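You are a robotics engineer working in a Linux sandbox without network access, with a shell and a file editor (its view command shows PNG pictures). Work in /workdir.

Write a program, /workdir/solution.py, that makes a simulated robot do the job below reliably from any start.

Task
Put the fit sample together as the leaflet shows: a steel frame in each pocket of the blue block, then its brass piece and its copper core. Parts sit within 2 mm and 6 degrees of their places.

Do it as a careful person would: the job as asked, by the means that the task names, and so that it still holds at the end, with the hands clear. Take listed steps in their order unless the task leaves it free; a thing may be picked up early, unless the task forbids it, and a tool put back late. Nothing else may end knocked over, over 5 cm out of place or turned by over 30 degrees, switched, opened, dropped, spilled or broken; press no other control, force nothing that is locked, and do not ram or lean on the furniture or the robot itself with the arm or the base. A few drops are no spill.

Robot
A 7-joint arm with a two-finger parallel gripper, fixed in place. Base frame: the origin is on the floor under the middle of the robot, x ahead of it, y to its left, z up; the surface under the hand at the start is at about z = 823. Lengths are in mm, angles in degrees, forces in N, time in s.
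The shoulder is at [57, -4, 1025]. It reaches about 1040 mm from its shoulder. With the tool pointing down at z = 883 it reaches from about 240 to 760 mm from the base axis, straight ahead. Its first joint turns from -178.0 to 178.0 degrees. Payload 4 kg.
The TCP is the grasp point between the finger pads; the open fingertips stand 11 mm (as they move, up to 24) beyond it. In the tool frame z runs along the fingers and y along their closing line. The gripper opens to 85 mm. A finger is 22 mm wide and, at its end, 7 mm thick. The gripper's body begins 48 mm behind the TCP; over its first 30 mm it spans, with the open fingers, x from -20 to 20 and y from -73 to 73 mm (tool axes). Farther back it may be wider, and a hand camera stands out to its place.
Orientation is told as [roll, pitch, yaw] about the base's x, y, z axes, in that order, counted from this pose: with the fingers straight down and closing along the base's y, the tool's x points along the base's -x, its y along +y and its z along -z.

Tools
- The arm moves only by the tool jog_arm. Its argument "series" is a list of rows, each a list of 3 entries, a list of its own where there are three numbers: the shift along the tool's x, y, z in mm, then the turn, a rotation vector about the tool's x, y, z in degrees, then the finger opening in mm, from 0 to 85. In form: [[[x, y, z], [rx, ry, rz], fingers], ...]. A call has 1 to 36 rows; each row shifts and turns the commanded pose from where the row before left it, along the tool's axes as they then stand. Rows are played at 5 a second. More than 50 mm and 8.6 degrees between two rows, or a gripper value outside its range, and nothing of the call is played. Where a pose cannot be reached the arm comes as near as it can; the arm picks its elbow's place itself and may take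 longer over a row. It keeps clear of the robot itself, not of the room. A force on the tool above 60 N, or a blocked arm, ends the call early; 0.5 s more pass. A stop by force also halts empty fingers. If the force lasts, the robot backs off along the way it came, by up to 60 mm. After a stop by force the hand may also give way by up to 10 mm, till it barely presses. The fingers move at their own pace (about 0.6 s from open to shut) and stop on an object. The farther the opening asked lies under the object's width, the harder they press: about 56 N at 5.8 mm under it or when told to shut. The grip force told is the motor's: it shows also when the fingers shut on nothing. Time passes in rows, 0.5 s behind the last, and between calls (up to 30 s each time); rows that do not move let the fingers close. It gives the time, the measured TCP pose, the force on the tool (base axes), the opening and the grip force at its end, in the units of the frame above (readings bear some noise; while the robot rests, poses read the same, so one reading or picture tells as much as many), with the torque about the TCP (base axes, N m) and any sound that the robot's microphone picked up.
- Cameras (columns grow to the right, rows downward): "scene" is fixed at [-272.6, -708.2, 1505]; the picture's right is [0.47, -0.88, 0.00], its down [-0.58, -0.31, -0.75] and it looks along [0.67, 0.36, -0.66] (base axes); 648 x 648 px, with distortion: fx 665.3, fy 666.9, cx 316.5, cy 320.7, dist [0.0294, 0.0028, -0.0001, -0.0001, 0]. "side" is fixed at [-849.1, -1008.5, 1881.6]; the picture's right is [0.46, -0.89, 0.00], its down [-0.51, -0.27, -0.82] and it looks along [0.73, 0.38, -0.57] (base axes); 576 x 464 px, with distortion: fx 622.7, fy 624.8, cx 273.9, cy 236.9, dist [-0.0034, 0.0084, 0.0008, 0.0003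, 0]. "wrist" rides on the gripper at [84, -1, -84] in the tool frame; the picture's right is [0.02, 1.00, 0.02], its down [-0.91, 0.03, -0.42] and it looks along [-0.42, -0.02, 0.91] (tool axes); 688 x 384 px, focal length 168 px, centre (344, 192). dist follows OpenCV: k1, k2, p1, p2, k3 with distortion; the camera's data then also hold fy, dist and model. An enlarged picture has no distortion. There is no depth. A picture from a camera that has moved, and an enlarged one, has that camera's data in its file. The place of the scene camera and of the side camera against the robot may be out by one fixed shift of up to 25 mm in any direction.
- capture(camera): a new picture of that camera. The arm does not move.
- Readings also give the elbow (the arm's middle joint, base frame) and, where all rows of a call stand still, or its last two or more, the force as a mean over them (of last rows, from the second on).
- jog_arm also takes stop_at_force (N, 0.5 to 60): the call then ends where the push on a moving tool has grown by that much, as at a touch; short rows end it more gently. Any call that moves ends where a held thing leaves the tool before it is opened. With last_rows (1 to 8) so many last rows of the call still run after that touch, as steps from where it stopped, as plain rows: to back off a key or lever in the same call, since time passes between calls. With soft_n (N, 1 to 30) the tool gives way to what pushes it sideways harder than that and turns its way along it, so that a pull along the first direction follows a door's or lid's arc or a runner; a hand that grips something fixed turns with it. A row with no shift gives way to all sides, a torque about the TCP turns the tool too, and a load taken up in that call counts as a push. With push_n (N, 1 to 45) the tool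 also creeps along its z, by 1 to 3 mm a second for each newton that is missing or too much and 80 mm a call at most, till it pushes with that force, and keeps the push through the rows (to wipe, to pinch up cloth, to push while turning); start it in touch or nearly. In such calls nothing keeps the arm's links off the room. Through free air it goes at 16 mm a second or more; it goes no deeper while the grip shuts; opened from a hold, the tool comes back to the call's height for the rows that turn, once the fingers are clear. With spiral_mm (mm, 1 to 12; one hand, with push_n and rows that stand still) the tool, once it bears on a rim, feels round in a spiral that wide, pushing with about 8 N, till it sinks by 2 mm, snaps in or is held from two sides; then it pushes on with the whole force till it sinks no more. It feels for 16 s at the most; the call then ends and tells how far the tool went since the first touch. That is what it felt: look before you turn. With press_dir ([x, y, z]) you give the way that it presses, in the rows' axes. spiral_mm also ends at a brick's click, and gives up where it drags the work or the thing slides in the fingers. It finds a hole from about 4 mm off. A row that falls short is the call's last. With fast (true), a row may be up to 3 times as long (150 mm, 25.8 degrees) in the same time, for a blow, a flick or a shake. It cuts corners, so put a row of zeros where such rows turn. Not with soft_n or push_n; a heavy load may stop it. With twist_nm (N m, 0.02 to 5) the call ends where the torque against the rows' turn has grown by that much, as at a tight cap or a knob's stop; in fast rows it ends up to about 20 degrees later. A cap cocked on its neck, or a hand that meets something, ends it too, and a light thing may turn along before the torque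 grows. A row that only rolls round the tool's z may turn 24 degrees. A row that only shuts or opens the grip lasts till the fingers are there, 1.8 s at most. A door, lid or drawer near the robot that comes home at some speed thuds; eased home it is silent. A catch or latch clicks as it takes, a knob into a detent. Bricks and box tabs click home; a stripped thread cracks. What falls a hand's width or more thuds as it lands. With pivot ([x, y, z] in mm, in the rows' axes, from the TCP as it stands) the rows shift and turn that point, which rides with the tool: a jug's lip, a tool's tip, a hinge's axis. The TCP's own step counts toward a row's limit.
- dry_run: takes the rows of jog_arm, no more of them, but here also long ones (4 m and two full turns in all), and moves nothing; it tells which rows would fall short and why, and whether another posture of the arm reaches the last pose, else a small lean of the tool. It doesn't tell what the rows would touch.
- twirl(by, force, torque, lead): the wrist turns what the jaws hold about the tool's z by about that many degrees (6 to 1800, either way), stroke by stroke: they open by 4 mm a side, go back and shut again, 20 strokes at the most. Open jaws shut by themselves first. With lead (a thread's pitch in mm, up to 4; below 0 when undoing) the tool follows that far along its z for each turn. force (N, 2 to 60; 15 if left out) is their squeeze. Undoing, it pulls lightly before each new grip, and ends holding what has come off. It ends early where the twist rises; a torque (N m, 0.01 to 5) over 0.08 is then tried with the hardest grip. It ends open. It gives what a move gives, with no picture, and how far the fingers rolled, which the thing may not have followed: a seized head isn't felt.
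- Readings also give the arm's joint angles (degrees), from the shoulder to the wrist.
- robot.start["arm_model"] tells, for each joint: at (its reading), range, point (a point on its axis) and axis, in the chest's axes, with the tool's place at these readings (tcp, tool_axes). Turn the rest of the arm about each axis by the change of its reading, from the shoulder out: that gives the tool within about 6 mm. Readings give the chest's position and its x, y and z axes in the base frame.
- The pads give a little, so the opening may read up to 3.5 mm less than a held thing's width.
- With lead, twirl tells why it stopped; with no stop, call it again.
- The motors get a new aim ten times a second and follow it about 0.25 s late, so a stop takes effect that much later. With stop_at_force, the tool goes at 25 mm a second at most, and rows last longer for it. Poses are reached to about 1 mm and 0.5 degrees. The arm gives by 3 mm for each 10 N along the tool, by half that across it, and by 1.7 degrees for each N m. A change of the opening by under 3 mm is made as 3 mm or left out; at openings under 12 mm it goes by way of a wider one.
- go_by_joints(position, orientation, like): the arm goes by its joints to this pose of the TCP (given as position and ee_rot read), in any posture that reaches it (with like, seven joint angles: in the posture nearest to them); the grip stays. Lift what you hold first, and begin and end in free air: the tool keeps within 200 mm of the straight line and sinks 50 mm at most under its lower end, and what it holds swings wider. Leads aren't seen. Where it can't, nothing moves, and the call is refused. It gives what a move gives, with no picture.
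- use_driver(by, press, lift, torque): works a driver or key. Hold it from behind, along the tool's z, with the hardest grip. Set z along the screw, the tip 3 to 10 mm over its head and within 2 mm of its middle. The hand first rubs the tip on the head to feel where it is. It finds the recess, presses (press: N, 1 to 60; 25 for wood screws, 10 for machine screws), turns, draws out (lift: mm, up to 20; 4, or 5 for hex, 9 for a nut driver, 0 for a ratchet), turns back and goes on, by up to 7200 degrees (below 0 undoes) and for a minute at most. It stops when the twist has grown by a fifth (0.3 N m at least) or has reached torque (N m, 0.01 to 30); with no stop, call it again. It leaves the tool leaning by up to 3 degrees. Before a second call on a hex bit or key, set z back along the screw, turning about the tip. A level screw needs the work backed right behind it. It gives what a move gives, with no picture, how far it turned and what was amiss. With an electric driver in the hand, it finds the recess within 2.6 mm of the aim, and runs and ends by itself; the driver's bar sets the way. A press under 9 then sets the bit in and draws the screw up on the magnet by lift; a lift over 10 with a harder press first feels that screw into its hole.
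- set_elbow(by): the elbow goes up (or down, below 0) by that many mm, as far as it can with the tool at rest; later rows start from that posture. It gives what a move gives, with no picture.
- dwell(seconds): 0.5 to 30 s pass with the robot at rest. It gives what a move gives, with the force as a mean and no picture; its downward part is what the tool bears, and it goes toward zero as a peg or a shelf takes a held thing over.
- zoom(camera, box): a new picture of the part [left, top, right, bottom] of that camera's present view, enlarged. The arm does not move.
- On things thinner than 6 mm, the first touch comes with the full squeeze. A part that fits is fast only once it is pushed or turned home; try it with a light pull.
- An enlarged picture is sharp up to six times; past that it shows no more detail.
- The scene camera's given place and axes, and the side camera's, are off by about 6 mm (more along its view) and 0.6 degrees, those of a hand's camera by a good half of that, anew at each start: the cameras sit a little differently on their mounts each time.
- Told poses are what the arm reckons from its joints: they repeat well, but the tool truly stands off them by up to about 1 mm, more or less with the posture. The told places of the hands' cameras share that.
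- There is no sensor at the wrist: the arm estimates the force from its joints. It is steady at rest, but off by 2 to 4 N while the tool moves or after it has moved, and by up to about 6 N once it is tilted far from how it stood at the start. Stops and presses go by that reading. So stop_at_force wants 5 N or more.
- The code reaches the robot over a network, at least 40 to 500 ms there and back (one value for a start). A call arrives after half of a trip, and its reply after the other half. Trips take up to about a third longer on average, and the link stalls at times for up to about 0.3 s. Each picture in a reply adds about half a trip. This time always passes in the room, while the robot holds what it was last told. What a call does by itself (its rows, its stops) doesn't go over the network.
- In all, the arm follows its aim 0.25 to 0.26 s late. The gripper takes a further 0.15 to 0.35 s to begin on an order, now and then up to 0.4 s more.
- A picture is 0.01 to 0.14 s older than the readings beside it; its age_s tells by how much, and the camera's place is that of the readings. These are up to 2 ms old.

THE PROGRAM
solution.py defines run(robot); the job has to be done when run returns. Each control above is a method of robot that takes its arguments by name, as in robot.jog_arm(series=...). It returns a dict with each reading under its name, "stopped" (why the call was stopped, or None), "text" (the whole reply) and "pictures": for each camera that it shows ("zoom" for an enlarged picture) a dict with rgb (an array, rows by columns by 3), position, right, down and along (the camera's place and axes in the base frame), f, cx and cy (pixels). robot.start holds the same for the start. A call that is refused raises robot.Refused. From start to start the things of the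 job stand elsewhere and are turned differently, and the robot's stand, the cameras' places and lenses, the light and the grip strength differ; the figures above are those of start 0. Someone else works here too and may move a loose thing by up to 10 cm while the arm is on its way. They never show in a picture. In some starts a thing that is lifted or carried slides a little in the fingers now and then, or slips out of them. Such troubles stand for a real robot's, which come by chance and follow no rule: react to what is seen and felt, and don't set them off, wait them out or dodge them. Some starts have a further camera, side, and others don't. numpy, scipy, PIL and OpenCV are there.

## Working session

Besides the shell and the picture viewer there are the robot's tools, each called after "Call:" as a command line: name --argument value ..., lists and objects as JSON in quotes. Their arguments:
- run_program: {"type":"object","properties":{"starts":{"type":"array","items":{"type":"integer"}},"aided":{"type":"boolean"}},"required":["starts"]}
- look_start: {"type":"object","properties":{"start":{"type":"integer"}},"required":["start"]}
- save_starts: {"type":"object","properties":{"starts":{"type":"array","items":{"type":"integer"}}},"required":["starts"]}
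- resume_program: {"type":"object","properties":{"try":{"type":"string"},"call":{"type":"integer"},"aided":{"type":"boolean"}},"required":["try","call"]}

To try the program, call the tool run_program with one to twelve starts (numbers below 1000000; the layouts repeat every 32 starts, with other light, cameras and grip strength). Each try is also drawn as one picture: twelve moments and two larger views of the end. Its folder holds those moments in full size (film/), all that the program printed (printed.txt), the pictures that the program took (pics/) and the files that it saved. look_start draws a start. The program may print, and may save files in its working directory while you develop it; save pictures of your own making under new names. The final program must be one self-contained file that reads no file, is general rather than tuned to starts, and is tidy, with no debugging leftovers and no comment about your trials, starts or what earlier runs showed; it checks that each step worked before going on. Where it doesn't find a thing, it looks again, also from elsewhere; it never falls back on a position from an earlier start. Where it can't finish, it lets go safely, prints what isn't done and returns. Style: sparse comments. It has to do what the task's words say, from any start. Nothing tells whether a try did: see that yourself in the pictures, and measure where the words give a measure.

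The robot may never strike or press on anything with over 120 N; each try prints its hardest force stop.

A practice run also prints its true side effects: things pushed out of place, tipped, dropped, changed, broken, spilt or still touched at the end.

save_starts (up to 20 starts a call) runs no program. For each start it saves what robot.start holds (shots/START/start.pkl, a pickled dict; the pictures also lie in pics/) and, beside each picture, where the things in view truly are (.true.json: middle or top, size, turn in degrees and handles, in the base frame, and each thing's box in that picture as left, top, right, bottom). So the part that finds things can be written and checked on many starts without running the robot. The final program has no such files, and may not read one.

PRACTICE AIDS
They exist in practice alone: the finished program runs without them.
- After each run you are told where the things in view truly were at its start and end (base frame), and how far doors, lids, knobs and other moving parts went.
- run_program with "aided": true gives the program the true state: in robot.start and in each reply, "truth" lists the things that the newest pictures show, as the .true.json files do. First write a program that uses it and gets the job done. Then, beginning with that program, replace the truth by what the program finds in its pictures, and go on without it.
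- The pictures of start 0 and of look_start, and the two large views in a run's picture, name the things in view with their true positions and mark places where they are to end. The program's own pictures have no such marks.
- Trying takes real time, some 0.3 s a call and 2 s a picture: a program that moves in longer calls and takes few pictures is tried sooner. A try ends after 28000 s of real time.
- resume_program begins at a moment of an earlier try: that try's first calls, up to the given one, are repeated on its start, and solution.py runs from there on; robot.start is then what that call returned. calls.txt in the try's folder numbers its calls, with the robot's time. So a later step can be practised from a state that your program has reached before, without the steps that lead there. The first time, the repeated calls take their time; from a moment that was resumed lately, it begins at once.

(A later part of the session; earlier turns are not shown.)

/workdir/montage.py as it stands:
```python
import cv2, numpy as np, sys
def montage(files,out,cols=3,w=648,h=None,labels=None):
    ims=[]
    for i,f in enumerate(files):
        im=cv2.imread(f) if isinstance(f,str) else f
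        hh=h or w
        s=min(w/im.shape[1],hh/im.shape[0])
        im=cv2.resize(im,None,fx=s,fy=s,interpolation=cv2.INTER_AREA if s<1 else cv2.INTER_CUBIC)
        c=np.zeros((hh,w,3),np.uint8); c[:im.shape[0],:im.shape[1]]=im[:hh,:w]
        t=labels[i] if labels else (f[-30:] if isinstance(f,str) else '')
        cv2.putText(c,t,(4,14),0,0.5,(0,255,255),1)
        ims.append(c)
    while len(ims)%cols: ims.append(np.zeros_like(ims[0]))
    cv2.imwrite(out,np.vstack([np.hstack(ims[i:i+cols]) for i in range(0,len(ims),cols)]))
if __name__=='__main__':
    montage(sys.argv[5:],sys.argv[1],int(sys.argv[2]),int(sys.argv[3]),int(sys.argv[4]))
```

```bash
cd /workdir && cat src/c_fit.py src/d_find.py src/e_debug.py
```

```text
# ---------------------------------------------------------------- pictures and model fitting

class View:
    """A picture with its camera. A mount is the camera's error: a shift and a turn in its own axes."""

    def __init__(self, picture, mount=np.zeros(6), fingers=()):
        self.rgb = np.ascontiguousarray(picture["rgb"], np.uint8)
        self.tone = np.log(cv2.GaussianBlur(self.rgb.astype(np.float32), (0, 0), 0.7) + 25)
        self.told = np.array(picture["position"]), np.stack([picture[k] for k in ("right", "down", "along")], 1)
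        self.f, self.centre = picture["f"], np.array([picture["cx"], picture["cy"]]) - 0.5
        self.size = np.array(self.rgb.shape[1::-1])
        self.mount, self.fingers = mount, list(fingers)

    def camera(self, mount=None):
        mount = self.mount if mount is None else mount
        return self.told[0] + self.told[1] @ mount[:3], self.told[1] @ turn(mount[3:])

    def project(self, points, mount=None):
        eye, axes = self.camera(mount)
        q = (points - eye) @ axes
        return self.centre + self.f * q[..., :2] / np.maximum(q[..., 2:], 1)

    def rays(self, pixels):
        return np.insert((pixels - self.centre) / self.f, 2, 1, -1) @ self.camera()[1].T

    def on_plane(self, pixels, z):
        eye, rays = self.camera()[0], self.rays(pixels)
        return eye + rays * (z - eye[2]) / np.minimum(rays[..., 2:], -1e-3)

    def shows(self, pixels, border=2):
        return ((pixels >= border) & (pixels < self.size - 1 - border)).all(-1)

    def plan(self, origin, x_step, y_step, size):
        """The picture's tones laid out on a flat grid, and where it has any."""
        eye, axes = self.camera()
        lens = np.array([[self.f, 0, self.centre[0]], [0, self.f, self.centre[1]], [0, 0, 1]])
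        warp = lens @ axes.T @ np.stack([x_step, y_step, origin - eye], 1)
        clear = np.ones(self.rgb.shape[:2], np.uint8)
        for finger in self.fingers:
            cv2.fillConvexPoly(clear, cv2.convexHull(self.project(finger.corners()).astype(np.int32)), 0)
        flags = cv2.INTER_LINEAR | cv2.WARP_INVERSE_MAP
        return (cv2.warpPerspective(self.tone, warp, size, flags=flags, borderMode=cv2.BORDER_REPLICATE),
                cv2.erode(cv2.warpPerspective(clear, warp, size, flags=flags), np.ones((5, 5), np.uint8)) > 0)

    def tints(self, points):
        """Red against green and green against blue where the points show."""
        pixels = self.project(points)
        columns, rows = pixels[self.shows(pixels)].astype(int).T
        return -np.diff(np.log(np.exp(self.tone[rows, columns]) - 17))

    def density(self, point):
        """Pixels to a millimetre at that point."""
        eye, axes = self.camera()
        return self.f / max((point - eye) @ axes[:, 2], 30)

    def visible(self, body, edges, others=()):
        """The edge points of a body that are in sight: in its own frame, in the picture, and their normals there."""
        points, directions = edges
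        eye = self.camera()[0]
        world = body.world(points)
        pixels = self.project(world)
        run = self.project(body.world(points + directions)) - pixels
        keep = self.shows(pixels) & (np.linalg.norm(run, axis=1) > 0.25 * self.density(body.p))
        for other in (body, *others, *self.fingers):
            keep[keep] = ~other.shape.hides(other.local(world[keep]), other.local(eye))
        return points[keep], pixels[keep], unit(run[keep])[:, ::-1] * (1, -1)

    def crossings(self, pixels, normals, reach):
        """Offsets and strengths (0 to 1) of the picture's edges along each normal."""
        steps = np.arange(-reach - 2, reach + 3)
        line = (pixels[:, None] + steps[:, None] * normals[:, None]).astype(np.float32)
        side = (normals[:, None, ::-1] * (1, -1)).astype(np.float32)
        lanes = [cv2.remap(self.tone, line + t * side, None, cv2.INTER_LINEAR, borderMode=cv2.BORDER_REPLICATE)
                 for t in (-3, -1, 1, 3)]
        profile = sum(lanes) / 4
        slope = np.linalg.norm(profile[:, 2:] - profile[:, :-2], axis=2) / 2
        skew = np.linalg.norm(lanes[3] + lanes[2] - lanes[1] - lanes[0], axis=2)[:, 2:-2] / 8
        a, b, c = slope[:, :-2], slope[:, 1:-1], slope[:, 2:]
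        peak = (b > a) & (b >= c)
        offsets = steps[2:-2] + peak * (c - a) / np.maximum(2 * (2 * b - a - c), 1e-9)
        strength = np.maximum(b - 1.5 * skew, 0) ** 2
        return offsets, peak * strength / (strength + 0.025 ** 2)

    def pull(self, body, edges, spread, others=()):
        """For each visible edge point, the picture's edge that draws it and how strongly."""
        points, pixels, normals = self.visible(body, edges, others)
        if not len(points):
            return points, pixels, normals, np.zeros(0)
        sigma = np.clip(spread * self.density(body.p), 0.8, 18)
        offsets, strengths = self.crossings(pixels, normals, int(2.5 * sigma) + 1)
        weights = strengths * np.exp(-0.5 * (offsets / sigma) ** 2)
        total = weights.sum(1)
        shift = (weights * offsets).sum(1) / (total + 1e-9)
        return points, pixels + shift[:, None] * normals, normals, np.minimum(total, 1)


def edges_for(body, view, spread):
    return body.shape.fine if spread < 0.5 and view.density(body.p) > 2.5 else body.shape.coarse


def fit(scene, sigmas, spreads, start=None):
    """Finds the parameters x for which scene(x), a list of (view, body, occluders), matches the pictures."""
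    sigmas = np.array(sigmas, float)
    x = np.zeros(len(sigmas)) if start is None else np.array(start, float)
    free = np.flatnonzero(sigmas)
    for spread in spreads:
        pulls = [view.pull(body, edges_for(body, view, spread), spread, others) for view, body, others in scene(x)]

        def misses(values):
            return np.concatenate([((view.project(body.world(points)) - goals) * normals).sum(1) * np.sqrt(weights)
                                   for (view, body, _), (points, goals, normals, weights) in zip(scene(values), pulls)])

        miss = misses(x) / 3
        slopes = np.stack([(misses(x + 1e-3 * np.eye(len(x))[i]) / 3 - miss) / 1e-3 for i in free], 1)
        prior = 1 / sigmas[free] ** 2
        x[free] -= np.linalg.solve(slopes.T @ slopes + np.diag(prior), slopes.T @ miss + prior * x[free])
    return x


def support(views, body, others=(), spread=0.5):
    """The share of a body's visible edges that the pictures bear out."""
    weights = np.concatenate([view.pull(body, body.shape.coarse, spread, others)[3] for view in views])
    return weights.sum() / (len(weights) + 5)


def refine(views, body, others=(), shift=(3, 3, 1), rotation=(0, 0, 5), stretch=0.0, spread=3.0, axes=np.eye(3)):
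    """The body laid onto its edges in the pictures, free to move by about the given amounts."""
    def placed(x):
        return replace(body.moved(axes @ x[:3], axes @ x[3:6]), scale=body.scale + UP * x[6])

    x = fit(lambda x: [(view, placed(x), others) for view in views], (*shift, *rotation, stretch), narrowing(spread))
    return placed(x)


def narrowing(spread):
    return np.append(np.geomspace(spread, 0.2, int(np.log(spread / 0.2) / 0.3) + 2), 0.2)


# ---------------------------------------------------------------- finding things

def blue_slab(view, z):
    """The middle and direction of the block in a picture, taking its top to be at height z; None if it isn't there."""
    hsv = cv2.cvtColor(cv2.GaussianBlur(view.rgb, (0, 0), 0.8), cv2.COLOR_RGB2HSV)
    contours, tree = cv2.findContours(cv2.inRange(hsv, (98, 80, 35), (125, 255, 255)), cv2.RETR_CCOMP,
                                      cv2.CHAIN_APPROX_NONE)
    flat = {i: view.on_plane(c[:, 0], z)[:, :2].astype(np.float32) for i, c in enumerate(contours) if len(c) > 15}
    least, best = 1.9, None
    for i, outline in flat.items():
        middle, (a, b), angle = cv2.minAreaRect(outline)
        if a < b:
            a, b, angle = b, a, angle + 90
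        if tree[0, i, 3] >= 0 or b < 20:
            continue
        pockets = sum(tree[0, j, 3] == i and 0.02 < cv2.contourArea(hole) / (a * b) < 0.2 for j, hole in flat.items())
        misfit = (3 * abs(np.log(a / 232)) + 3 * abs(np.log(a / b / 2.35)) + 0.35 * abs(pockets - 3)
                  + 2 * (1 - cv2.contourArea(outline) / (a * b)))
        if misfit < least:
            least, best = misfit, (np.append(middle, z), angle)
    trace("slab", least, best)
    return best


def meeting_point(eyes, targets):
    across = [np.eye(3) - np.outer(ray, ray) for ray in unit(np.subtract(targets, eyes))]
    return np.linalg.solve(sum(across), sum(m @ eye for m, eye in zip(across, eyes)))


def fit_block(views, block, mount, spread, others=()):
    """Fits the block's place and size and, with it, the mount that the views share."""
    def scene(x):
        mount[:] = x[6:]
        body = replace(block.moved(x[:3], UP * x[3]), scale=block.scale + x[[4, 4, 5]])
        return [(view, body, others) for view in views]

    sigmas = [20, 20, 20, 5, 0.1, 0.1, 5, 5, 5, 0.5, 0.5, 0.5]
    return scene(fit(scene, sigmas, np.repeat(narrowing(spread), 2), np.append(np.zeros(6), mount)))[0][1]


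def stereo_points(first, second, table):
    """Points on the edges of things that stand above the table."""
    cell, size, span = 1.5, (720, 560), 176
    eye, base = first.camera()[0], second.camera()[0] - first.camera()[0]
    x = unit(base) * cell
    y = np.cross(UP, x)
    middle = sum(view.on_plane(view.size / 2, table) for view in (first, second)) / 2
    origin = middle - (x * size[0] + y * size[1]) / 2
    tones, clear = zip(*[view.plan(origin, x, y, size) for view in (first, second)])
    matcher = cv2.StereoSGBM_create(-8, span, 5, 150, 900, 1, 31, 15, 30, 2, cv2.STEREO_SGBM_MODE_SGBM_3WAY)
    padded = [np.pad(np.uint8((tone - 3.2) * 100), ((0, 0), (span, 16), (0, 0)), "edge") for tone in tones]
    shifts = matcher.compute(*padded)[:, span:-16] / 16
    slopes = [cv2.Sobel(tone, -1, 1, 0) / 8 for tone in tones]
    steepness = np.linalg.norm(slopes[0], axis=2)
    here = np.nonzero((shifts > 1) & clear[0] & (steepness > 0.03))
    there = here[0], np.round(here[1] - shifts[here]).astype(int)
    alike = np.linalg.norm(slopes[0][here] - slopes[1][there], axis=1) < 0.7 * steepness[here]
    rays = origin + np.outer(here[1], x) + np.outer(here[0], y) - eye
    points = eye + rays / (1 + shifts[here][:, None] * cell / np.linalg.norm(base))
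    return points[alike & (there[1] >= 0) & clear[1][there]]


def on_edges(views, points):
    """Those of the points that fall on an edge in most views."""
    shown, edged = np.zeros((2, len(points)))
    for view in views:
        edges = cv2.dilate(np.abs(edge_field(view.tone)), np.ones((3, 3))) > 0.3
        pixels = view.project(points)
        inside = view.shows(pixels)
        shown += inside
        edged[inside] += edges[tuple(np.round(pixels[inside]).astype(int).T[::-1])]
    return points[edged > 0.7 * shown]


def solid_points(rows, middle, cell=6):
    """The stereo points around a spot on the table that rows of views agree on."""
    origin = middle - (125 * cell, 125 * cell, 0)
    votes, found = np.zeros((250, 250, 56), np.uint8), []
    for first, second in [pair for row in rows for pair in zip(row, row[1:])]:
        points = stereo_points(first, second, middle[2])
        found.append(points[((points >= origin) & (points < origin + cell * np.array(votes.shape))).all(1)])
        hits = np.zeros_like(votes)
        hits[tuple(((found[-1] - origin) // cell).astype(int).T)] = 1
        votes += ndimage.maximum_filter(hits, 3)
    points = on_edges(sum(rows, []), np.vstack(found))
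    cells, first = np.unique(((points - origin) // cell).astype(int), return_index=True, axis=0)
    return points[first[votes[tuple(cells.T)] >= 2]]


def in_company(points, radius, least):
    return points[KDTree(points).query_ball_point(points, radius, return_length=True) >= least]


def edge_field(tone):
    """Edges as complex numbers with twice the angle of their normals."""
    dx, dy = [cv2.Scharr(tone, -1, *order, scale=1 / 32) for order in ((1, 0), (0, 1))]
    xx, yy, xy = [cv2.transform(product, np.ones((1, 3))) for product in (dx * dx, dy * dy, dx * dy)]
    return (xx - yy + 2j * xy) / (xx + yy + cv2.GaussianBlur(xx + yy, (0, 0), 2) / 2 + 0.03 ** 2)


def edge_plan(views, origin, steps, size):
    """The edges that the views agree on in a level plane."""
    total, count = np.zeros(size[::-1], np.complex64), np.zeros(size[::-1], np.float32)
    rows, columns = np.indices(size[::-1], np.float32, sparse=True)
    for view in views:
        tone, clear = view.plan(origin, steps[:, 0], steps[:, 1], size)
        x, y, z = np.linalg.solve(steps, view.camera()[0] - origin).tolist()
        weight = clear / (1 + ((columns - x) ** 2 + (rows - y) ** 2) / z ** 2) ** 2
        total += edge_field(tone) * weight
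        count += weight
    return total / (np.abs(total) + 0.25 * (count + 0.3))


def top_faces(edges, shape, scale, count=4):
    """The best places of a shape's top face in an edge plan: score, column, row and turn."""
    points, directions = shape.coarse
    top = (points[:, 2] > 0) & (np.abs(directions[:, 2]) < 0.5)
    reach = int(shape.radius * scale) + 3
    offsets, planes = np.arange(-reach, reach + 1), (edges.real.copy(), edges.imag.copy())
    best, turns = np.zeros((2, *edges.shape), np.float32)
    for angle in np.linspace(0, 360 / shape.symmetry, int(shape.radius * 4 / shape.symmetry) + 1, endpoint=False):
        p, d = scale * points[top] @ spin(angle).T, directions[top] @ spin(angle).T
        kernel = np.einsum("n,ni,nj->ij", -(d[:, 0] + 1j * d[:, 1]) ** 2 / len(p),
                           *[np.maximum(1 - np.abs(offsets - p[:, [i]]), 0) for i in (1, 0)])
        score = cv2.filter2D(planes[0], -1, kernel.real) + cv2.filter2D(planes[1], -1, kernel.imag)
        turns[score > best] = angle
        best = np.maximum(best, score)
    for _ in range(count):
        _, score, _, (column, row) = cv2.minMaxLoc(best)
        yield score, column, row, float(turns[row, column])
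        cv2.circle(best, (column, row), int(20 * scale), 0, -1)


def best_fit(views, body, turns, shifts, others=(), tries=5, **freedom):
    """Tries a body in all the given attitudes and shifts, and refines the likeliest; gives its support and pose."""
    cell, scores = 1.3, np.zeros((len(turns), len(shifts)))
    for view in views:
        shrink = 1 / (cell * view.density(body.p))
        offsets = np.round((view.project(body.p + shifts) - view.project(body.p)) * shrink).astype(int)
        reach = np.abs(offsets).max()
        edges = edge_field(cv2.resize(view.tone, None, fx=2 * shrink, fy=2 * shrink, interpolation=cv2.INTER_AREA))
        edges = ndimage.gaussian_filter(edges, 2)[::2, ::2]
        windows = sliding_window_view(np.pad(edges / (np.abs(edges) + 0.3), reach + 1), (2 * reach + 1,) * 2)
        for score, R in zip(scores, turns):
            _, pixels, normals = view.visible(replace(body, R=R), [edges[::2] for edges in body.shape.coarse])
            columns, rows = np.round(pixels * shrink + 0.75).astype(int).T
            match = np.tensordot((normals @ (1, -1j)) ** 2, windows[rows, columns], 1).real / (len(rows) + 10)
            score += match[offsets[:, 1] + reach, offsets[:, 0] + reach]
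    guesses = [replace(body, p=body.p + shifts[scores[i].argmax()], R=turns[i]) for i in np.argsort(-scores.max(1))]
    fits = [refine(views, guess, others, spread=2, **freedom) for guess in guesses[:tries]]
    trace("fits", np.sort(scores.max(1))[::-1][:tries], np.array([support(views, seen, others) for seen in fits]))
    return max(((support(views, seen, others), seen) for seen in fits), key=lambda entry: entry[0])


def attitudes(shape, leans, step=11):
    """Axes for a shape at each of the leans, in every direction and roll."""
    period = 360 / shape.symmetry
    rolls = np.arange(0, period, period / (2 * round(period / step / 2)))
    return [spin(heading) @ turn((0, lean, 0)) @ spin(roll) for lean in leans for roll in rolls
            for heading in np.arange(0, 180 if lean == 90 else 360, step / max(np.sin(np.radians(lean)), 0.01))]


def lattice(*reaches, step=1.5):
    return np.array(list(itertools.product(*[np.arange(-reach, reach + 0.1, step) for reach in reaches])))


def tint_of(views, body):
    points = np.random.default_rng(0).uniform(-1, 1, (400, 3)) * body.shape.half
    points = body.world(points[body.shape.distance(points) < -1])
    return np.median(np.vstack([np.zeros((1, 2))] + [view.tints(points) for view in views]), axis=0)


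def likeness(tint, level):
    return np.exp(-0.5 * (((tint - TINTS[level]) / TINT_SPREADS[level]) ** 2).sum(-1))


def nearest_views(views, point, count=5):
    seeing = [view for view in views if view.shows(view.project(point), 20)] or views
    return sorted(seeing, key=lambda view: np.linalg.norm(view.camera()[0] - point))[:count]


class Relief:
    """A height map of the table with all that stands on it, widened by a margin."""
    CELL, SIZE = 1.5, 1100

    def __init__(self, middle, bodies, clutter, margin):
        self.origin = middle[:2] - self.CELL * self.SIZE / 2
        coarse = np.full((self.SIZE // 4,) * 2, middle[2], np.float32)
        np.maximum.at(coarse, tuple(self.cells(clutter).T[::-1] // 4), clutter[:, 2] + 2 * margin)
        disc = cv2.getStructuringElement(cv2.MORPH_ELLIPSE, (3 + 2 * int(margin / 2),) * 2)
        coarse = cv2.morphologyEx(cv2.dilate(coarse, disc), cv2.MORPH_CLOSE, np.ones((5, 5)))
        self.heights = cv2.resize(coarse, None, fx=4, fy=4, interpolation=cv2.INTER_NEAREST)
        rim = repeated([(margin, 0)], 8)
        for body in bodies:
            outline = cv2.convexHull(self.cells((body.corners()[:, None, :2] + rim).reshape(-1, 2)))
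            under = cv2.fillConvexPoly(np.zeros(self.heights.shape, np.uint8), outline, 1) > 0
            self.heights[under] = np.maximum(self.heights[under], body.top)

    def cells(self, points):
        return np.clip(np.round((points[:, :2] - self.origin) / self.CELL), 0, self.SIZE - 1).astype(np.int32)

    def under(self, points):
        return self.heights[tuple(self.cells(points).T[::-1])]

    def headroom(self, points):
        """How far the points can sink before one of them touches."""
        return float((points[:, 2] - self.under(points)).min())


import pickle as _pickle
_LOG = []
_TRACE = []
np.set_printoptions(precision=2, suppress=True, linewidth=200, legacy="1.25")


def trace(*a):
    def short(x):
        if isinstance(x, dict) and "joint angles" in x:
            known = ("stopped", "text", "clock", "position", "ee_rot", "contact_force", "ft_torque", "grip_width", "grasp_force", "joint angles", "elbow", "chest position", "chest axes", "pictures", "truth", "joints allow a turn about the tool's z of")
            return f"t{x['clock']} F{x['contact_force']} T{x['ft_torque']} w{x['grip_width']} g{x['grasp_force']} q{[round(q) for q in x['joint angles']]} {x['stopped'] or ''} { {k: v for k, v in x.items() if k not in known} or ''}"
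        return "%.2f" % x if isinstance(x, float) else str(x)
    _TRACE.append(" ".join(map(short, a)))


def keep(reply, arm):
    _LOG.append(dict(reply, name=str(len(_LOG)), pose=arm.reading, mount=arm.mount.copy()))
    trace("picture", len(_LOG) - 1)


_MARKS = []


def mark(tag, *bodies):
    names = {id(s): n for n, s in dict(SHAPES, block=BLOCK).items()}
    _MARKS.append((len(_LOG) - 1, tag, [(names[id(b.shape)], b.p, b.R, b.scale) for b in bodies if b is not None]))


def dump():
    _pickle.dump(_LOG, open("log.pkl", "wb"))
    _pickle.dump(_MARKS, open("marks.pkl", "wb"))
    open("trace.txt", "w").write("\n".join(_TRACE) + "\n")
```

```bash
cd /workdir && cat src/f_arm.py src/g_scene.py
```

```text
# ---------------------------------------------------------------- the arm

def pose_of(reading):
    return np.array(reading["position"], float), Rotation.from_euler("xyz", reading["ee_rot"], True).as_matrix() @ TOOL_DOWN


def attitude(heading, tilt=0.0):
    """Tool axes with the hand camera toward the heading and the fingers swung that way by the tilt."""
    return spin(heading + 180) @ turn((0, tilt, 0)) @ TOOL_DOWN


def heading_of(R):
    return bearing(R[:, 1]) + 90


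def raised(pose, by):
    return pose[0] + UP * by, pose[1]


class Arm:
    def __init__(self, robot):
        self.robot, self.reading = robot, robot.start
        self.aim, self.opening = self.pose, min(85.0, robot.start["grip_width"])
        self.mount = np.zeros(6)
        picture = robot.start["pictures"]["wrist"]
        p, R = self.pose
        self.lens = dict(picture, position=R.T @ (picture["position"] - p),
                         **{k: R.T @ picture[k] for k in ("right", "down", "along")})
        model = robot.start["arm_model"]
        joints = np.array(model["point"] + [model["tcp"]]) @ robot.start["chest axes"] + robot.start["chest position"]
        self.shoulder = np.append(joints[0, :2], joints[1, 2])
        self.links = np.linalg.norm(np.diff(joints[[1, 3, 5, 7]], axis=0), axis=1)

    @property
    def pose(self):
        return pose_of(self.reading)

    @property
    def width(self):
        return self.reading["grip_width"]

    def azimuth(self, p):
        return bearing(p - self.shoulder)

    def posture(self, pose):
        """Joint angles for a pose with the elbow straight up; None where it is out of reach."""
        p, R = pose
        upper, fore, hand = self.links
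        wrist = p - hand * R[:, 2] - self.shoulder
        d = np.linalg.norm(wrist)
        if not upper - fore < d < upper + fore:
            return None
        lift = np.degrees(np.arccos(wrist[2] / d) - np.arccos((upper ** 2 + d ** 2 - fore ** 2) / (2 * upper * d)))
        elbow = np.degrees(np.arccos((d ** 2 - upper ** 2 - fore ** 2) / (2 * upper * fore)))
        forearm = spin(bearing(wrist)) @ turn((0, lift + elbow, 0))
        roll, bend, twist = Rotation.from_matrix(forearm.T @ R @ spin(180)).as_euler("ZYZ", True)
        if abs(roll) > 100:
            roll, bend, twist = wrap(roll + 180), -bend, wrap(twist + 180)
        return np.array([bearing(wrist), lift, 0, elbow, -roll, bend, -twist])

    def pose_at(self, joints):
        base, lift, _, elbow, roll, bend, twist = joints
        upper, fore = [spin(base) @ turn((0, angle, 0)) for angle in (lift, lift + elbow)]
        R = fore @ Rotation.from_euler("ZYZ", (-roll, bend, 180 - twist), True).as_matrix()
        return self.shoulder + self.links @ [upper[:, 2], fore[:, 2], R[:, 2]], R

    def reaches(self, pose):
        q = self.posture(pose)
        return q is not None and q[1] > 4 and 17 < q[3] < 141 and abs(q[5]) < 111 and abs(q[6]) < 160

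    def steers(self, low, high):
        """Whether the tool can be jogged between two poses without straightening the wrist."""
        if not (self.reaches(low) and self.reaches(high)):
            return False
        bends = self.posture(low)[5], self.posture(high)[5]
        return min(bends) > 13 or max(bends) < -13

    def strain(self, pose):
        """A cost that grows toward awkward postures."""
        q = np.abs(self.posture(pose))
        return q[6] / 12 + max(0, q[6] - 110) / 3 + max(0, 32 - q[3]) + max(0, 25 - q[5]) / 2

    def within_reach(self, pose):
        """The pose, slid toward or away from the robot and leant outward as far as the arm needs."""
        outward, across, _ = spin(self.azimuth(pose[0])).T
        changes = sorted(itertools.product(range(-400, 401, 15), range(0, 61, 6)), key=lambda c: abs(c[0]) + 9 * c[1])
        for by, lean in changes:
            other = pose[0] + outward * by, turn(-across * lean) @ pose[1]
            if self.reaches(other):
                return other
        raise Trouble("a viewpoint is out of reach")

    def vantage(self, target, heading, tilt, z):
        """A pose at height z from which the camera sees the target clear of the fingers."""
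        R = attitude(heading, tilt)
        sight, lens = attitude(heading, tilt - 12)[:, 2], R @ self.lens["position"]
        return self.within_reach((target - lens + sight * (z + lens[2] - target[2]) / sight[2], R))

    def path(self, goal, step):
        (p, R), rotation = self.aim, turn_of(goal[1] @ self.aim[1].T)
        n = int(max(np.linalg.norm(goal[0] - p) / step, np.linalg.norm(rotation) / 8)) + 1
        return [(p + t * (goal[0] - p), turn(t * rotation) @ R) for t in np.arange(1, n + 1) / n]

    def sweep(self, stops):
        """The poses that the tool passes when it goes by the joints from here through the stops."""
        here = self.posture(self.pose)
        postures = [self.reading["joint angles"] if here is None else here, *map(self.posture, stops)]
        for start, end in zip(postures, postures[1:]):
            steps = np.abs(end - start) @ (0.8, 0.6, 0, 0.5, 0.3, 0.3, 0.1)
            yield from map(self.pose_at, np.linspace(start, end, int(steps) + 3)[1:])

    def rows(self, poses):
        return [[(a[1].T @ (b[0] - a[0])).tolist(), turn_of(a[1].T @ b[1]).tolist(), float(self.opening)]
                for a, b in zip([self.aim] + poses, poses)]

    def follow(self, poses, **options):
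        """Plays the poses; false where the call was stopped or fell short."""
        for i in range(0, len(poses), 36):
            piece = poses[i:i + 36]
            self.reading = self.robot.jog_arm(series=self.rows(piece), **options)
            self.aim = piece[-1]
            shift, angle = self.error(self.aim)
            trace("jog", len(piece), options, self.aim[0], self.pose[0] - self.aim[0], round(angle, 2), self.reading)
            if self.reading["stopped"] or shift > 6 or angle > 3:
                self.aim = self.pose
                return False
        if shift > 1.5 or angle > 0.7 or "push_n" in options or "soft_n" in options:
            self.aim = self.pose
        return True

    def error(self, goal):
        p, R = self.pose
        return np.linalg.norm(goal[0] - p), np.linalg.norm(turn_of(goal[1] @ R.T))

    def move(self, goal, step=15, **options):
        return self.follow(self.path(goal, step), **options)

    def swing(self, pose, splits=2):
        """Goes to a pose through free air by the joints, ending with the elbow up."""
        angles = Rotation.from_matrix(pose[1] @ TOOL_DOWN).as_euler("xyz", True)
        try:
            self.reading = self.robot.go_by_joints(position=pose[0].tolist(), orientation=angles.tolist(),
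                                                   like=self.posture(pose).tolist())
        except self.robot.Refused as refusal:
            trace("refused", refusal)
            passed = list(self.sweep([pose]))
            halves = passed[len(passed) // 2], pose
            return splits > 0 and all(self.swing(half, splits - 1) for half in halves)
        shift, angle = self.error(pose)
        trace("swing", pose[0], self.pose[0] - pose[0], round(angle, 2), self.reading)
        self.aim = pose if shift < 1.5 and angle < 0.7 else self.pose
        return not self.reading["stopped"] and shift < 6 and angle < 3

    def settle(self, goal, tries=3):
        """Steers by the measured pose until the tool stands at the goal."""
        for _ in range(tries):
            p, R = self.pose
            if np.linalg.norm((goal[0] - p) * (1, 1, 0.4)) < 0.4 and self.error(goal)[1] < 0.4:
                break
            self.aim = p, R
            self.follow(self.path(raised(goal, 1.5), 15) + [goal])

    def grip(self, opening):
        if abs(np.clip(opening, 0, 85) - self.opening) > 1.5:
            self.opening = np.clip(opening, 0, 85)
            self.follow([self.aim] * 2)

    def camera(self):
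        p, R = self.pose
        return dict(self.lens, position=p + R @ self.lens["position"],
                    **{k: R @ self.lens[k] for k in ("right", "down", "along")})

    def look(self, points=None, margin=8.0):
        """An enlarged picture from the hand camera that takes in the points, or else all ahead of the fingers."""
        whole = View(self.camera(), self.mount)
        if points is None:
            tips = whole.project(self.pose[0] + self.pose[1] @ (0, 0, 11))
            box = (whole.centre[0], 0), (whole.centre[0], tips[1])
        else:
            pixels, spare = whole.project(points), margin * whole.density(points.mean(0))
            box = np.clip([pixels.min(0) - spare, pixels.max(0) + spare], 0, whole.size)
        size = whole.size * np.clip((np.subtract(box[1], box[0]) / whole.size).max(), 1 / 6, 1)
        corner = np.clip(np.mean(box, 0) - size / 2, 0, whole.size - size)
        reply = self.robot.zoom(camera="wrist", box=[int(v) for v in (*corner, *(corner + size))])
        keep(reply, self)
        return View(reply["pictures"]["zoom"], self.mount, finger_boxes(self.pose, self.width))


# ---------------------------------------------------------------- the workplace

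class Bench:
    def __init__(self, robot):
        self.robot, self.arm = robot, Arm(robot)
        self.block = self.clutter = self.wood = self.held = self.in_hand = None
        self.parts, self.seated = {}, set()

    @property
    def table(self):
        return self.block.top - BLOCK_TOP * self.block.scale[2]

    @property
    def middle(self):
        return np.append(self.block.p[:2], self.table)

    def sight_block(self, z):
        arm = self.arm
        for picture in self.robot.start["pictures"].values():
            slab = blue_slab(View(picture), z - 325)
            if slab and 250 < np.linalg.norm((slab[0] - arm.shoulder)[:2]) < 900:
                yield slab[0]
        for azimuth in (-40, 0, 40, -80, 80):
            yield np.append((arm.shoulder + 520 * spin(azimuth)[:, 0])[:2], z - 325)

    def find_block(self):
        arm = self.arm
        z = arm.pose[0][2] + 50
        arm.move(raised(arm.aim, 50))
        for place in self.sight_block(z):
            views, slabs = [], []
            for side in (-60, 60):
                arm.swing(arm.vantage(place, arm.azimuth(place) + side, 35, z))
                views.append(arm.look())
                slabs.append(blue_slab(views[-1], place[2]))
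            if all(slabs):
                place = meeting_point([view.camera()[0] for view in views], [slab[0] for slab in slabs])
                views = self.measure_block(place, slabs[0][1])
                if support(views, self.block) > 0.45:
                    return views
        raise Trouble("the blue block was not found")

    def measure_block(self, place, direction):
        arm, views = self.arm, []
        for side, tilt in ((90, 40), (105, 5), (0, 5), (-105, 5), (-90, 40)):
            arm.swing(arm.vantage(place, arm.azimuth(place) + side, tilt, place[2] + 250))
            views.append(arm.look(Body(BLOCK, place, spin(direction), np.ones(3)).corners(), 25))
        fits = []
        for way in (0, 180):
            arm.mount[:] = 0
            guess = Body(BLOCK, place, spin(direction + way), np.array([0.96, 0.96, 1]))
            block = fit_block(views, guess, arm.mount, 7)
            fits.append((support(views, block), block, arm.mount.copy()))
        trace("ways", place, [(f[0], f[1].p, f[1].scale) for f in fits])
        _, self.block, arm.mount[:] = max(fits, key=lambda entry: entry[0])
        trace("block", self.block.p, self.block.scale, arm.mount, self.table, support(views, self.block))
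        mark("block", self.block)
        return views

    def calibrate(self, views):
        """Adds close views of the block, which tell a shift of the camera from a turn."""
        for side, tilt in ((0, 30), (70, 20), (115, 0), (0, -10), (-115, 0), (-70, 20)):
            if self.face(self.block.p, side, tilt, 70):
                views = views + [self.arm.look(self.block.corners())]
        self.block = fit_block(views, self.block, self.arm.mount, 2.5, list(self.parts.values()))
        self.parts = {name: body.moved(UP * (self.table - body.foot)) for name, body in self.parts.items()}
        trace("block", self.block.p, self.block.scale, self.arm.mount, self.table, support(views, self.block))
        mark("block", self.block)

    def face(self, target, side, tilt, height):
        """Brings the camera to bear on a target from one side; false where there is no room for that."""
        arm, relief = self.arm, self.relief(8)
        for z in target[2] + height + np.arange(0, 160, 20):
            pose = arm.vantage(target, arm.azimuth(target) + side, tilt, z)
            if relief.headroom(self.outline_at(pose)) > 20:
                self.travel(pose)
                return True
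        return False

    def survey(self):
        """Pictures the whole workplace, and finds the loose parts and all else that stands there."""
        arm, rows = self.arm, []
        radius, azimuth = np.linalg.norm((self.block.p - arm.shoulder)[:2]), arm.azimuth(self.block.p)
        for way, outward, tilt, count in ((1, -200, 0, 8), (-1, -90, 14, 8), (1, 50, 28, 9)):
            rows.append([])
            for heading in azimuth + way * np.linspace(-1, 1, count) * bearing((radius, 500)):
                R = attitude(heading, tilt)
                p = arm.shoulder + (radius + outward) * spin(heading)[:, 0] - R @ arm.lens["position"]
                self.travel(arm.within_reach((np.append(p[:2], self.table + 330), R)))
                rows[-1].append(arm.look())
        self.read_survey(rows)

    def read_survey(self, rows):
        views = sum(rows, [])
        self.wood = tint_of(views, replace(self.block, scale=np.array([3, 4, 0.1])))
        loose = [name for name in PLACES if name not in self.seated]
        self.parts = {name: self.parts[name] for name in self.seated}
        self.spot_standing(views, loose, self.block.p, (1150, 760))
        points = solid_points(rows, self.middle)
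        self.solid = points
        low = Relief(self.middle, self.bodies(), points[:0], 12).under(points) < self.table + 1
        self.clutter = in_company(points[low & (points[:, 2] > self.table + 25)], 25, 10)

    def unexplained(self, points, margin):
        for body in self.bodies():
            points = points[body.shape.distance(body.local(points)) > margin]
        return points

    def spot_standing(self, views, names, middle, extent, cell=1.25):
        """Notes where those of the named parts are that stand upright on the table."""
        size, steps, scale = tuple(int(e / cell) for e in extent), self.block.R * cell, self.block.scale
        origin, matches = middle - steps[:, :2] @ size / 2, []
        for level in {PLACES[name][0] for name in names}:
            height = HEIGHTS[level] * scale[2]
            origin[2] = self.table + height - 0.4
            edges = edge_plan(views, origin, steps, size)
            for name in set(names) & set(NAMES[level]):
                for score, column, row, angle in top_faces(edges, SHAPES[name], scale[0] / cell):
                    p = origin + steps @ (column, row, 0) - UP * (height / 2 - 0.4)
                    body = Body(SHAPES[name], p, self.block.R @ spin(angle), scale)
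                    colour = likeness(tint_of(nearest_views(views, p), body) - self.wood, level)
                    matches.append((score * min(1, 0.5 + colour), name, body))
        for score, name, body in sorted(matches, key=lambda match: -match[0]):
            free = all(other.shape.distance(other.local(body.world(body.shape.coarse[0]))).min() > -2.5
                       and np.linalg.norm((other.p - body.p)[:2]) > 12 for other in self.bodies())
            if score > 0.3 and name not in self.parts and free:
                near = nearest_views(views, body.p)
                body = refine(near, body, self.bodies(), spread=1.5)
                trace("spot", name, score, support(near, body, self.bodies()), body.p)
                if support(near, body, self.bodies()) > 0.2:
                    self.parts[name] = body

    def bodies(self, without=None):
        tabs = Body(BOX, self.middle + 5 * UP, self.block.R, np.array([13.8, 1.2, 0.6]) * self.block.scale)
        return [self.block, tabs] + [body for name, body in self.parts.items() if name != without]

    def relief(self, margin, without=None):
        clutter = self.clutter[self.clutter[:, 2] > self.table + (45 if margin < 5 else 0)]
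        return Relief(self.middle, self.bodies(without), clutter, margin)

    def outline_at(self, pose):
        """Points on the hand and on what it holds, or else on the gap between its fingers."""
        width = self.arm.width
        load = self.in_hand.carried(ORIGIN, pose) if self.held else box(
            pose, (-11, 11), (-width / 2, width / 2), (0, tip_reach(width)))
        return np.vstack([hand_at(pose, width), load.world(load.shape.coarse[0])])

    def travel(self, goal):
        """Goes to a pose in free air, over whatever stands between."""
        arm = self.arm
        stops = [goal] if self.clutter is None else self.way_to(goal)
        for stop in stops:
            arrived = arm.swing(stop)
            self.check_held()
            if not arrived:
                raise Trouble("the arm was stopped on its way")

    def way_to(self, goal):
        arm, relief = self.arm, self.relief(4)
        ends = arm.pose, goal
        wanted = min(15, *[relief.headroom(self.outline_at(pose)) - 3 for pose in ends])
        for z in min(pose[0][2] for pose in ends) + np.arange(0, 380, 25):
            stops = [arm.within_reach(raised(pose, z - pose[0][2])) for pose in ends if z > pose[0][2]] + [goal]
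            if all(relief.headroom(self.outline_at(pose)) >= wanted for pose in arm.sweep(stops)):
                return stops
        raise Trouble("there is no free way for the hand")
```

```bash
cd /workdir && cat src/h_job.py; cat dev.py summ.py moves.py
```

```text
# ---------------------------------------------------------------- the job

@dataclass
class Grasp:
    pose: tuple
    width: float
    opening: float
    cost: float


def closing_lines(name, body):
    """Bearings along which level fingers can close on a part."""
    if body.lean > 25:
        return [bearing(body.R[:, 2]) + way for way in (90, 270)]
    level, nest = PLACES[name]
    return [bearing(body.R @ spin(face + angle)[:, 0]) for face in GRIP_FACES[level][nest]
            for angle in range(0, 360, 360 // body.shape.symmetry)]


def width_between(body, R):
    """How wide a part is between two fingers with these axes."""
    points = (body.world(body.shape.fine[0]) - body.p) @ R
    across = points @ unit(np.cross(R.T @ body.R[:, 2], (0, 1, 0)))
    return np.ptp(points[np.abs(across) < 11, 1])


class Job(Bench):
    def goal(self, name, body):
        """The part as it is to sit in the block."""
        p = self.block.world(np.array([NESTS[PLACES[name][1]][0], 0, 0]))
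        p[2] = self.block.top - POCKET * self.block.scale[2] + body.shape.half[2] * body.scale[2]
        return replace(body, p=p, R=self.block.R)

    def seat(self, name):
        level, nest = PLACES[name]
        return self.parts[NAMES[level - 1][nest]] if level else self.block

    def grasps(self, name):
        """The ways to take a part where it is, the best first."""
        arm, body, found = self.arm, self.parts[name], []
        tight, roomy = self.relief(2, name), self.relief(7, name)
        full = GRIP_DEPTHS[PLACES[name][0]] * body.scale[2]
        for line, tilt in itertools.product(closing_lines(name, body), range(-25, 75, 5)):
            R, options = attitude(line + 90, tilt), []
            width, dip = width_between(body, R), 11 * abs(R[2, 0])
            for spare, share in itertools.product((16, 10, 6), (1, 0.7)):
                if body.lean > 25:
                    anchor, lowest = body.p, max(body.p[2] - 9 * share - dip, self.table + 2.5)
                else:
                    lowest = body.top - full * share - dip * 0.4
                    anchor = np.append(body.p[:2], (body.top + lowest + dip) / 2)
                bite = np.clip((anchor[2] - lowest - dip) / -R[2, 2], 6, 14)
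                tips = np.append((anchor + bite * R[:, 2])[:2], lowest + dip)
                pose, opening = (tips - tip_reach(width) * R[:, 2], R), min(85, width + spare)
                points = np.vstack([hand_at(pose, opening), hand_at(pose, width)])
                if tight.headroom(points) > 1.5:
                    cost = abs(tilt) + 16 - spare + 60 * (1 - share) + 20 * (roomy.headroom(points) < 2)
                    options.append(Grasp(pose, width, opening, cost))
            for grasp in sorted(options, key=lambda option: option.cost)[:1]:
                if arm.steers(grasp.pose, raised(grasp.pose, 45)):
                    found.append(replace(grasp, cost=grasp.cost + arm.strain(grasp.pose)))
        return sorted(found, key=lambda grasp: grasp.cost)

    def seatings(self, name, in_hand, width, reliefs):
        """Tool poses that have the held part in its place, with their costs."""
        goal = self.goal(name, in_hand)
        over = turn((180 * (in_hand.R[2, 2] > 0), 0, 0))
        for angle in range(0, 360, 360 // goal.shape.symmetry):
            R = goal.R @ spin(angle) @ over @ in_hand.R.T
            pose = goal.p - R @ in_hand.p, R
            points = np.vstack([hand_at(pose, min(85, width + 8)), hand_at(pose, width)])
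            short, crowded = [max(0, 1.5 - relief.headroom(points)) for relief in reliefs]
            depth = self.seat(name).top - goal.foot
            if short < min(18, depth - 4) and self.arm.steers(raised(pose, short), raised(pose, depth + 20)):
                yield self.arm.strain(pose) + short + 20 * (crowded > short + 5), pose

    def stagings(self, in_hand, width, relief):
        """Tool poses that stand the held part on a free spot of the table, handy for taking it again."""
        arm, ring = self.arm, np.vstack([repeated([(r, 0)], 16) for r in np.linspace(0, in_hand.shape.radius + 28, 5)])
        for spot in self.spots:
            regrip = spot + UP * 45, attitude(arm.azimuth(spot))
            if relief.headroom(spot + np.insert(ring, 2, 1, 1)) < 0 or not arm.steers(regrip, raised(regrip, 45)):
                continue
            for end, side in itertools.product((1, -1), sorted(range(-120, 121, 30), key=abs)):
                upright = Rotation.align_vectors(UP, end * in_hand.R[:, 2])[0].as_matrix()
                R = spin(arm.azimuth(spot) + side - heading_of(upright)) @ upright
                pose = spot + UP * in_hand.shape.half[2] * in_hand.scale[2] - R @ in_hand.p, R
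                if (R[2, 2] < 0 and relief.headroom(hand_at(pose, min(85, width + 10))) > 1
                        and arm.steers(pose, raised(pose, 45))):
                    yield pose

    def choose_grasp(self, name):
        """The best grasp that can seat the part, or else one that can stand it somewhere better."""
        body, grasps, reliefs = self.parts[name], self.grasps(name), (self.relief(2, name), self.relief(7, name))
        least, best = 110, None
        for grasp in grasps if body.lean < 25 else []:
            if grasp.cost < least:
                for cost, _ in self.seatings(name, body.carried(grasp.pose, ORIGIN), grasp.width, reliefs):
                    if grasp.cost + cost < least:
                        least, best = grasp.cost + cost, grasp
        for grasp in [] if best else grasps:
            if next(self.stagings(body.carried(grasp.pose, ORIGIN), grasp.width, reliefs[1]), None):
                best = grasp
                break
        if best is None:
            raise Trouble(f"there is no room to take the {name}")
        trace("grasp", len(grasps), least, best.cost, best.width, best.opening, turn_of(best.pose[1] @ attitude(heading_of(best.pose[1])).T), self.arm.posture(best.pose))
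        return best

    def clear_over(self, pose, gap=15):
        return raised(pose, max(0, gap - self.relief(4).headroom(self.outline_at(pose))))

    def inspect(self, name, spread=3.0):
        """Looks at a loose part from where the hand is; false if it is not where it was."""
        body, others = self.parts[name], self.bodies(name)
        views = [self.arm.look(body.corners())]
        if body.lean < 3:
            seen = refine(views, body, others, stretch=0.02, spread=spread)
        else:
            seen = refine(views, body, others, rotation=(2, 2, 5), spread=spread)
        trace("inspect", seen.p - body.p, turn_of(seen.R @ body.R.T), seen.scale, seen.foot - self.table, support(views, seen, others))
        mark("inspect", seen)
        if support(views, seen, others) < 0.45:
            return False
        self.parts[name] = seen
        return True

    def pick(self, name):
        arm = self.arm
        grasp = self.choose_grasp(name)
        for _ in range(3):
            arm.grip(grasp.opening)
            self.travel(self.clear_over(grasp.pose))
            if not self.inspect(name):
                raise Lost(self.parts.pop(name).p)
            grasp = self.choose_grasp(name)
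            over = np.append(grasp.pose[0][:2], arm.pose[0][2]), grasp.pose[1]
            if max(arm.error(over)) < 8:
                break
        else:
            raise Trouble(f"the {name} does not keep its place")
        arm.grip(grasp.opening)
        arm.settle(over)
        if not arm.move(grasp.pose, 5, stop_at_force=10):
            raise Trouble(f"the fingers met something beside the {name}")
        body = self.parts[name]
        if not self.inspect(name, 1.5) or np.linalg.norm(self.parts[name].p - body.p) > 4:
            raise Lost(self.parts.pop(name).p)
        arm.grip(grasp.width - 9)
        trace("width", grasp.width, arm.width)
        if not -4.5 < arm.width - grasp.width < 3:
            raise Lost(self.parts.pop(name).p)
        self.held, self.in_hand = name, self.parts.pop(name).carried(arm.pose, ORIGIN)
        self.in_hand = self.in_hand.moved((0, -self.in_hand.p[1], 0))
        arm.move(self.clear_over(arm.aim), 8)
        self.measure_held()

    def check_held(self):
        arm = self.arm
        if self.held and arm.width < arm.opening + 2:
            self.held = None
            raise Lost(self.in_hand.carried(ORIGIN, arm.pose).p)

    def measure_held(self, spread=3.0, also=()):
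        """Sees how the part sits in the fingers."""
        self.check_held()
        arm, body = self.arm, self.in_hand.carried(ORIGIN, self.arm.pose)
        views = [arm.look(np.vstack([body.corners(), *also]), 12)]
        seen = refine(views, body, (), (2, 1, 2), (1, 4, 1), spread=spread, axes=arm.pose[1])
        trace("held", (seen.p - body.p) @ arm.pose[1], turn_of(seen.R @ body.R.T) @ arm.pose[1], support(views, seen))
        mark("held", seen)
        self.in_hand = seen.carried(arm.pose, ORIGIN)
        return views

    def deliver(self, name):
        arm, reliefs = self.arm, (self.relief(2), self.relief(7))
        seatings = list(self.seatings(name, self.in_hand, arm.width, reliefs))
        if not seatings:
            return self.stand_aside()
        pose = min(seatings, key=lambda seating: seating[0])[1]
        goal = self.in_hand.carried(ORIGIN, pose)
        self.travel(self.clear_over(pose))
        for attempt in range(3):
            self.line_up(name, goal)
            if self.lower_in(name, goal, feel=attempt > 0):
                return self.release()
            self.check_held()
            arm.move(self.clear_over(arm.aim, 10), 5)
        self.stand_aside()

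    def line_up(self, name, goal):
        """Brings the held part just over its seat, judging both in the same picture."""
        arm, seat = self.arm, self.seat(name)
        fixed = [self.block] + [self.parts[other] for other in self.seated]
        for look in range(5):
            view, = self.measure_held(1.5 if look else 3, [goal.moved(UP * 5).corners()])
            shift = fit(lambda x: [(view, body.moved(x), [self.in_hand.carried(ORIGIN, arm.pose)]
                                    + [other.moved(x) for other in fixed if other is not body]) for body in fixed],
                        (1, 1, 0.5), narrowing(1.2))
            R = goal.R @ self.in_hand.R.T
            over = goal.p + shift + UP * (seat.top + 4 - goal.foot) - R @ self.in_hand.p, R
            trace("line up", shift, over[0] - arm.pose[0], arm.error(over)[1])
            mark("line", self.in_hand.carried(ORIGIN, arm.pose), *[body.moved(shift) for body in fixed])
            close = max(arm.error(over)) < 1.5
            if not close:
                arm.move((np.append(over[0][:2], max(over[0][2], arm.pose[0][2])), R))
            arm.settle(over)
            if close and look:
                return
        raise Trouble(f"the {name} could not be lined up")

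    def lower_in(self, name, goal, feel):
        arm, seat = self.arm, self.seat(name)

        def to_go():
            fingers = self.relief(2).headroom(hand_at(arm.pose, arm.width)) - 1.5
            return min(fingers, self.in_hand.carried(ORIGIN, arm.pose).foot - goal.foot)

        arm.move(raised(arm.aim, -min(7, to_go())), 1.5, stop_at_force=12)
        entered = self.in_hand.carried(ORIGIN, arm.pose).foot < seat.top - 2
        if arm.reading["stopped"] and not entered:
            if not feel:
                return False
            arm.follow([arm.aim] * 4, push_n=10, spiral_mm=3, press_dir=(-arm.aim[1][2]).tolist())
        arm.move(raised(arm.aim, -max(0, to_go())), 3, stop_at_force=20)
        trace("lowered", to_go())
        return to_go() < 2.5

    def stand_aside(self):
        arm = self.arm
        pose = next(self.stagings(self.in_hand, arm.width, self.relief(7)), None)
        if pose is None:
            raise Trouble(f"there is no room to put the {self.held} down")
        goal = self.in_hand.carried(ORIGIN, pose)
        self.travel(self.clear_over(pose))
        self.measure_held()
        R = goal.R @ self.in_hand.R.T
        pose = goal.p - R @ self.in_hand.p, R
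        arm.move(self.clear_over(pose, 8))
        arm.move(raised(pose, -1.5), 2, stop_at_force=8)
        self.release()

    def release(self):
        arm = self.arm
        self.parts[self.held] = self.in_hand.carried(ORIGIN, arm.pose)
        self.held = None
        arm.grip(arm.width + 9)
        arm.move(self.clear_over(arm.aim), 8)

    def confirm(self, name):
        """Whether the part is seen to sit in its place."""
        goal, others = self.goal(name, self.parts[name]), self.bodies(name)
        if np.linalg.norm((self.parts[name].p - goal.p)[:2]) > 5:
            return False
        views = [self.arm.look(goal.corners(), 15)]
        seen = refine(views, goal, others, (0.5, 0.5, 3), (0, 0, 1), spread=1.5)
        trace("confirm", seen.p - goal.p, support(views, seen, others))
        mark("confirm", seen)
        if support(views, seen, others) < 0.45 or np.linalg.norm(seen.p - goal.p) > 2.5:
            raise Lost(self.parts.pop(name).p)
        self.parts[name] = goal
        self.seated.add(name)
        return True

    def search(self, name, place):
        self.survey()

    def back_off(self):
        arm = self.arm
        if not self.held:
            arm.grip(max(arm.opening, arm.width + 6 * (arm.width > arm.opening + 1)))
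        arm.move(self.clear_over(raised(arm.pose, 30)), 8)

    def install(self, name):
        place = None
        for _ in range(4):
            trace("=====", name)
            try:
                if self.held is None:
                    if name not in self.parts:
                        self.search(name, place)
                    if name not in self.parts:
                        break
                    self.pick(name)
                self.deliver(name)
                if self.confirm(name):
                    return
            except Trouble as trouble:
                trace("TROUBLE", repr(trouble))
                place = trouble.args[0] if isinstance(trouble, Lost) else None
                self.back_off()
        raise Trouble(f"the {name} could not be put in")

    def do(self):
        views = self.find_block()
        self.survey()
        self.calibrate(views)
        hull = cv2.convexHull(np.float32([body.p[:2] for body in self.bodies()]))
        grid = [self.middle + self.block.R @ (x, y, 0) for x in range(-360, 361, 20) for y in range(-240, 241, 20)]
        self.spots = sorted((p for p in grid if cv2.pointPolygonTest(hull, tuple(p[:2]), True) > -15),
                            key=lambda p: np.linalg.norm(p - self.middle))
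        for name in PLACES:
            self.install(name)
        self.face(self.block.p, 0, 10, 160)


def run(robot):
    job = Job(robot)
    try:
        job.do()
    except Trouble as trouble:
        print(trouble)
    finally:
        dump()
import glob,pickle,time,sys,os
for _f in sorted(glob.glob('/workdir/src/[a-y]_*.py')): exec(compile(open(_f).read(),_f,'exec'))
from montage import montage
np.set_printoptions(precision=2,suppress=True,linewidth=200)
TRUTH=pickle.load(open('/workdir/my/truth.pkl','rb'))
def pose_of_(r): return np.array(r['position']),Rotation.from_euler('xyz',r['ee_rot'],degrees=True).as_matrix()@TOOL_DOWN
def load(run,mount):
    out=[]
    for r in pickle.load(open(f'/workdir/runs/{run}/log.pkl','rb')):
        if r['name']=='start': continue
        v=View(list(r['pictures'].values())[0],mount,finger_boxes(pose_of_(r['pose']),r['pose']['grip_width'])); v.name=r['name']; v.pose=pose_of_(r['pose']); v.reading=r['pose']; out.append(v)
    return out
def draw(v,bodies,others=(),k=2,crop=None,fine=True,gamma=0.7):
    im=cv2.resize((255*(v.rgb[...,::-1]/255.)**gamma).astype('u1'),None,fx=k,fy=k,interpolation=cv2.INTER_CUBIC)
    for b,col in zip(bodies,itertools.cycle([(0,0,255),(0,255,0),(255,0,255),(255,255,0)])):
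        _,px,_=v.visible(b,b.shape.fine if fine else b.shape.coarse,[o for o in (*bodies,*others) if o is not b])
        for q in px: cv2.circle(im,tuple((((q+.5)*k-.5)*16).astype(int)),12,col,-1,cv2.LINE_AA,4)
    if crop:
        c=(v.project(bodies[0].p)*k).astype(int); r=int(crop*v.density(bodies[0].p)*k)
        im=cv2.getRectSubPix(im,(2*r,2*r),(float(c[0]),float(c[1])))
    return im
def loadrun(run):
    L=pickle.load(open(f'/workdir/runs/{run}/log.pkl','rb')); M=pickle.load(open(f'/workdir/runs/{run}/marks.pkl','rb'))
    mount=L[-1]['mount'].copy(); V=[]; T={}
    for r in L:
        v=View(r['pictures']['zoom'],mount,finger_boxes(pose_of_(r['pose']),r['pose']['grip_width'])); v.pose=pose_of_(r['pose']); v.reading=r['pose']; v.truth={t['name']:t for t in r.get('truth',[])}; V.append(v)
        for n,t in v.truth.items(): T.setdefault(n,t)
    S=dict(SHAPES,block=BLOCK)
    M=[(i,tag,[Body(S[n],p,R,sc) for n,p,R,sc in bs]) for i,tag,bs in M]
    return V,M,T
def offline(run,first=7):
    import re
    st=int(re.findall(r'start(\d+)',run)[0])%32
    V,M,T=loadrun(run)
    class Rb: start=pickle.load(open(f'/workdir/shots/{st}/start.pkl','rb'))
    j=Job(Rb); j.block=[m for m in M if m[1]=='block'][-1][2][0]
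    return j,V,M,T
def show_map(j,out,margin=2,extra=None):
    r=j.relief(margin); im=cv2.applyColorMap(np.clip((r.heights-j.table)*1.2,0,255).astype('u1'),cv2.COLORMAP_TURBO)
    for P in extra or []:
        for c in r.cells(P): im[c[1],c[0]]=255
    im=im[150:-150,150:-150][::-1]
    if out: cv2.imwrite(out,im)
    return im
import sys,glob,re,numpy as np
for d in sorted(glob.glob(f'runs/{sys.argv[1]}*'),key=lambda d:int(re.findall(r'start(\d+)',d)[0])):
    try: L=open(d+'/trace.txt').read().splitlines()
    except OSError: print(d,'no trace'); continue
    nums=lambda l:[float(x) for x in re.findall(r'-?\d+\.?\d*',l)]
    lo={k:min([nums(l)[-1] for l in L if l.startswith(k) and nums(l)[-1]>.3] or [0]) for k in ('inspect','held','confirm','block')}
    print(d,lo,'confirmed',sum(l.startswith('confirm') for l in L))
    name=''
    for i,l in enumerate(L):
        if l.startswith('====='): name=l[6:]
        odd=l.startswith(('TROUBLE','refused','stage','found','press')) or (l.startswith('held') and (max(map(abs,nums(l)[:6]))>1.8 or nums(l)[-1]<.5))
        if l.startswith(('jog','swing')):
            tail=re.sub(r"\{'mean force': [^}]*\}",'',l.split('q[')[1].split(']',1)[1]).strip()
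            if tail: odd=True; l=l[:40]+' '+re.search(r'F\[.*?\]',l).group(0)+' '+tail
        if odd: print('   ',i,name,':',l[:190])
from dev import *
V,M,T=loadrun(sys.argv[1]); last={}
for i,v in enumerate(V):
    for n,t in v.truth.items():
        if len(sys.argv)>2 and n not in sys.argv[2:]: continue
        k=(t['centre'],t['yaw'],t['tilt'])
        if n in last and last[n]!=k: print(i,n,last[n],'->',k,'tcp',v.pose[0])
        last[n]=k
```

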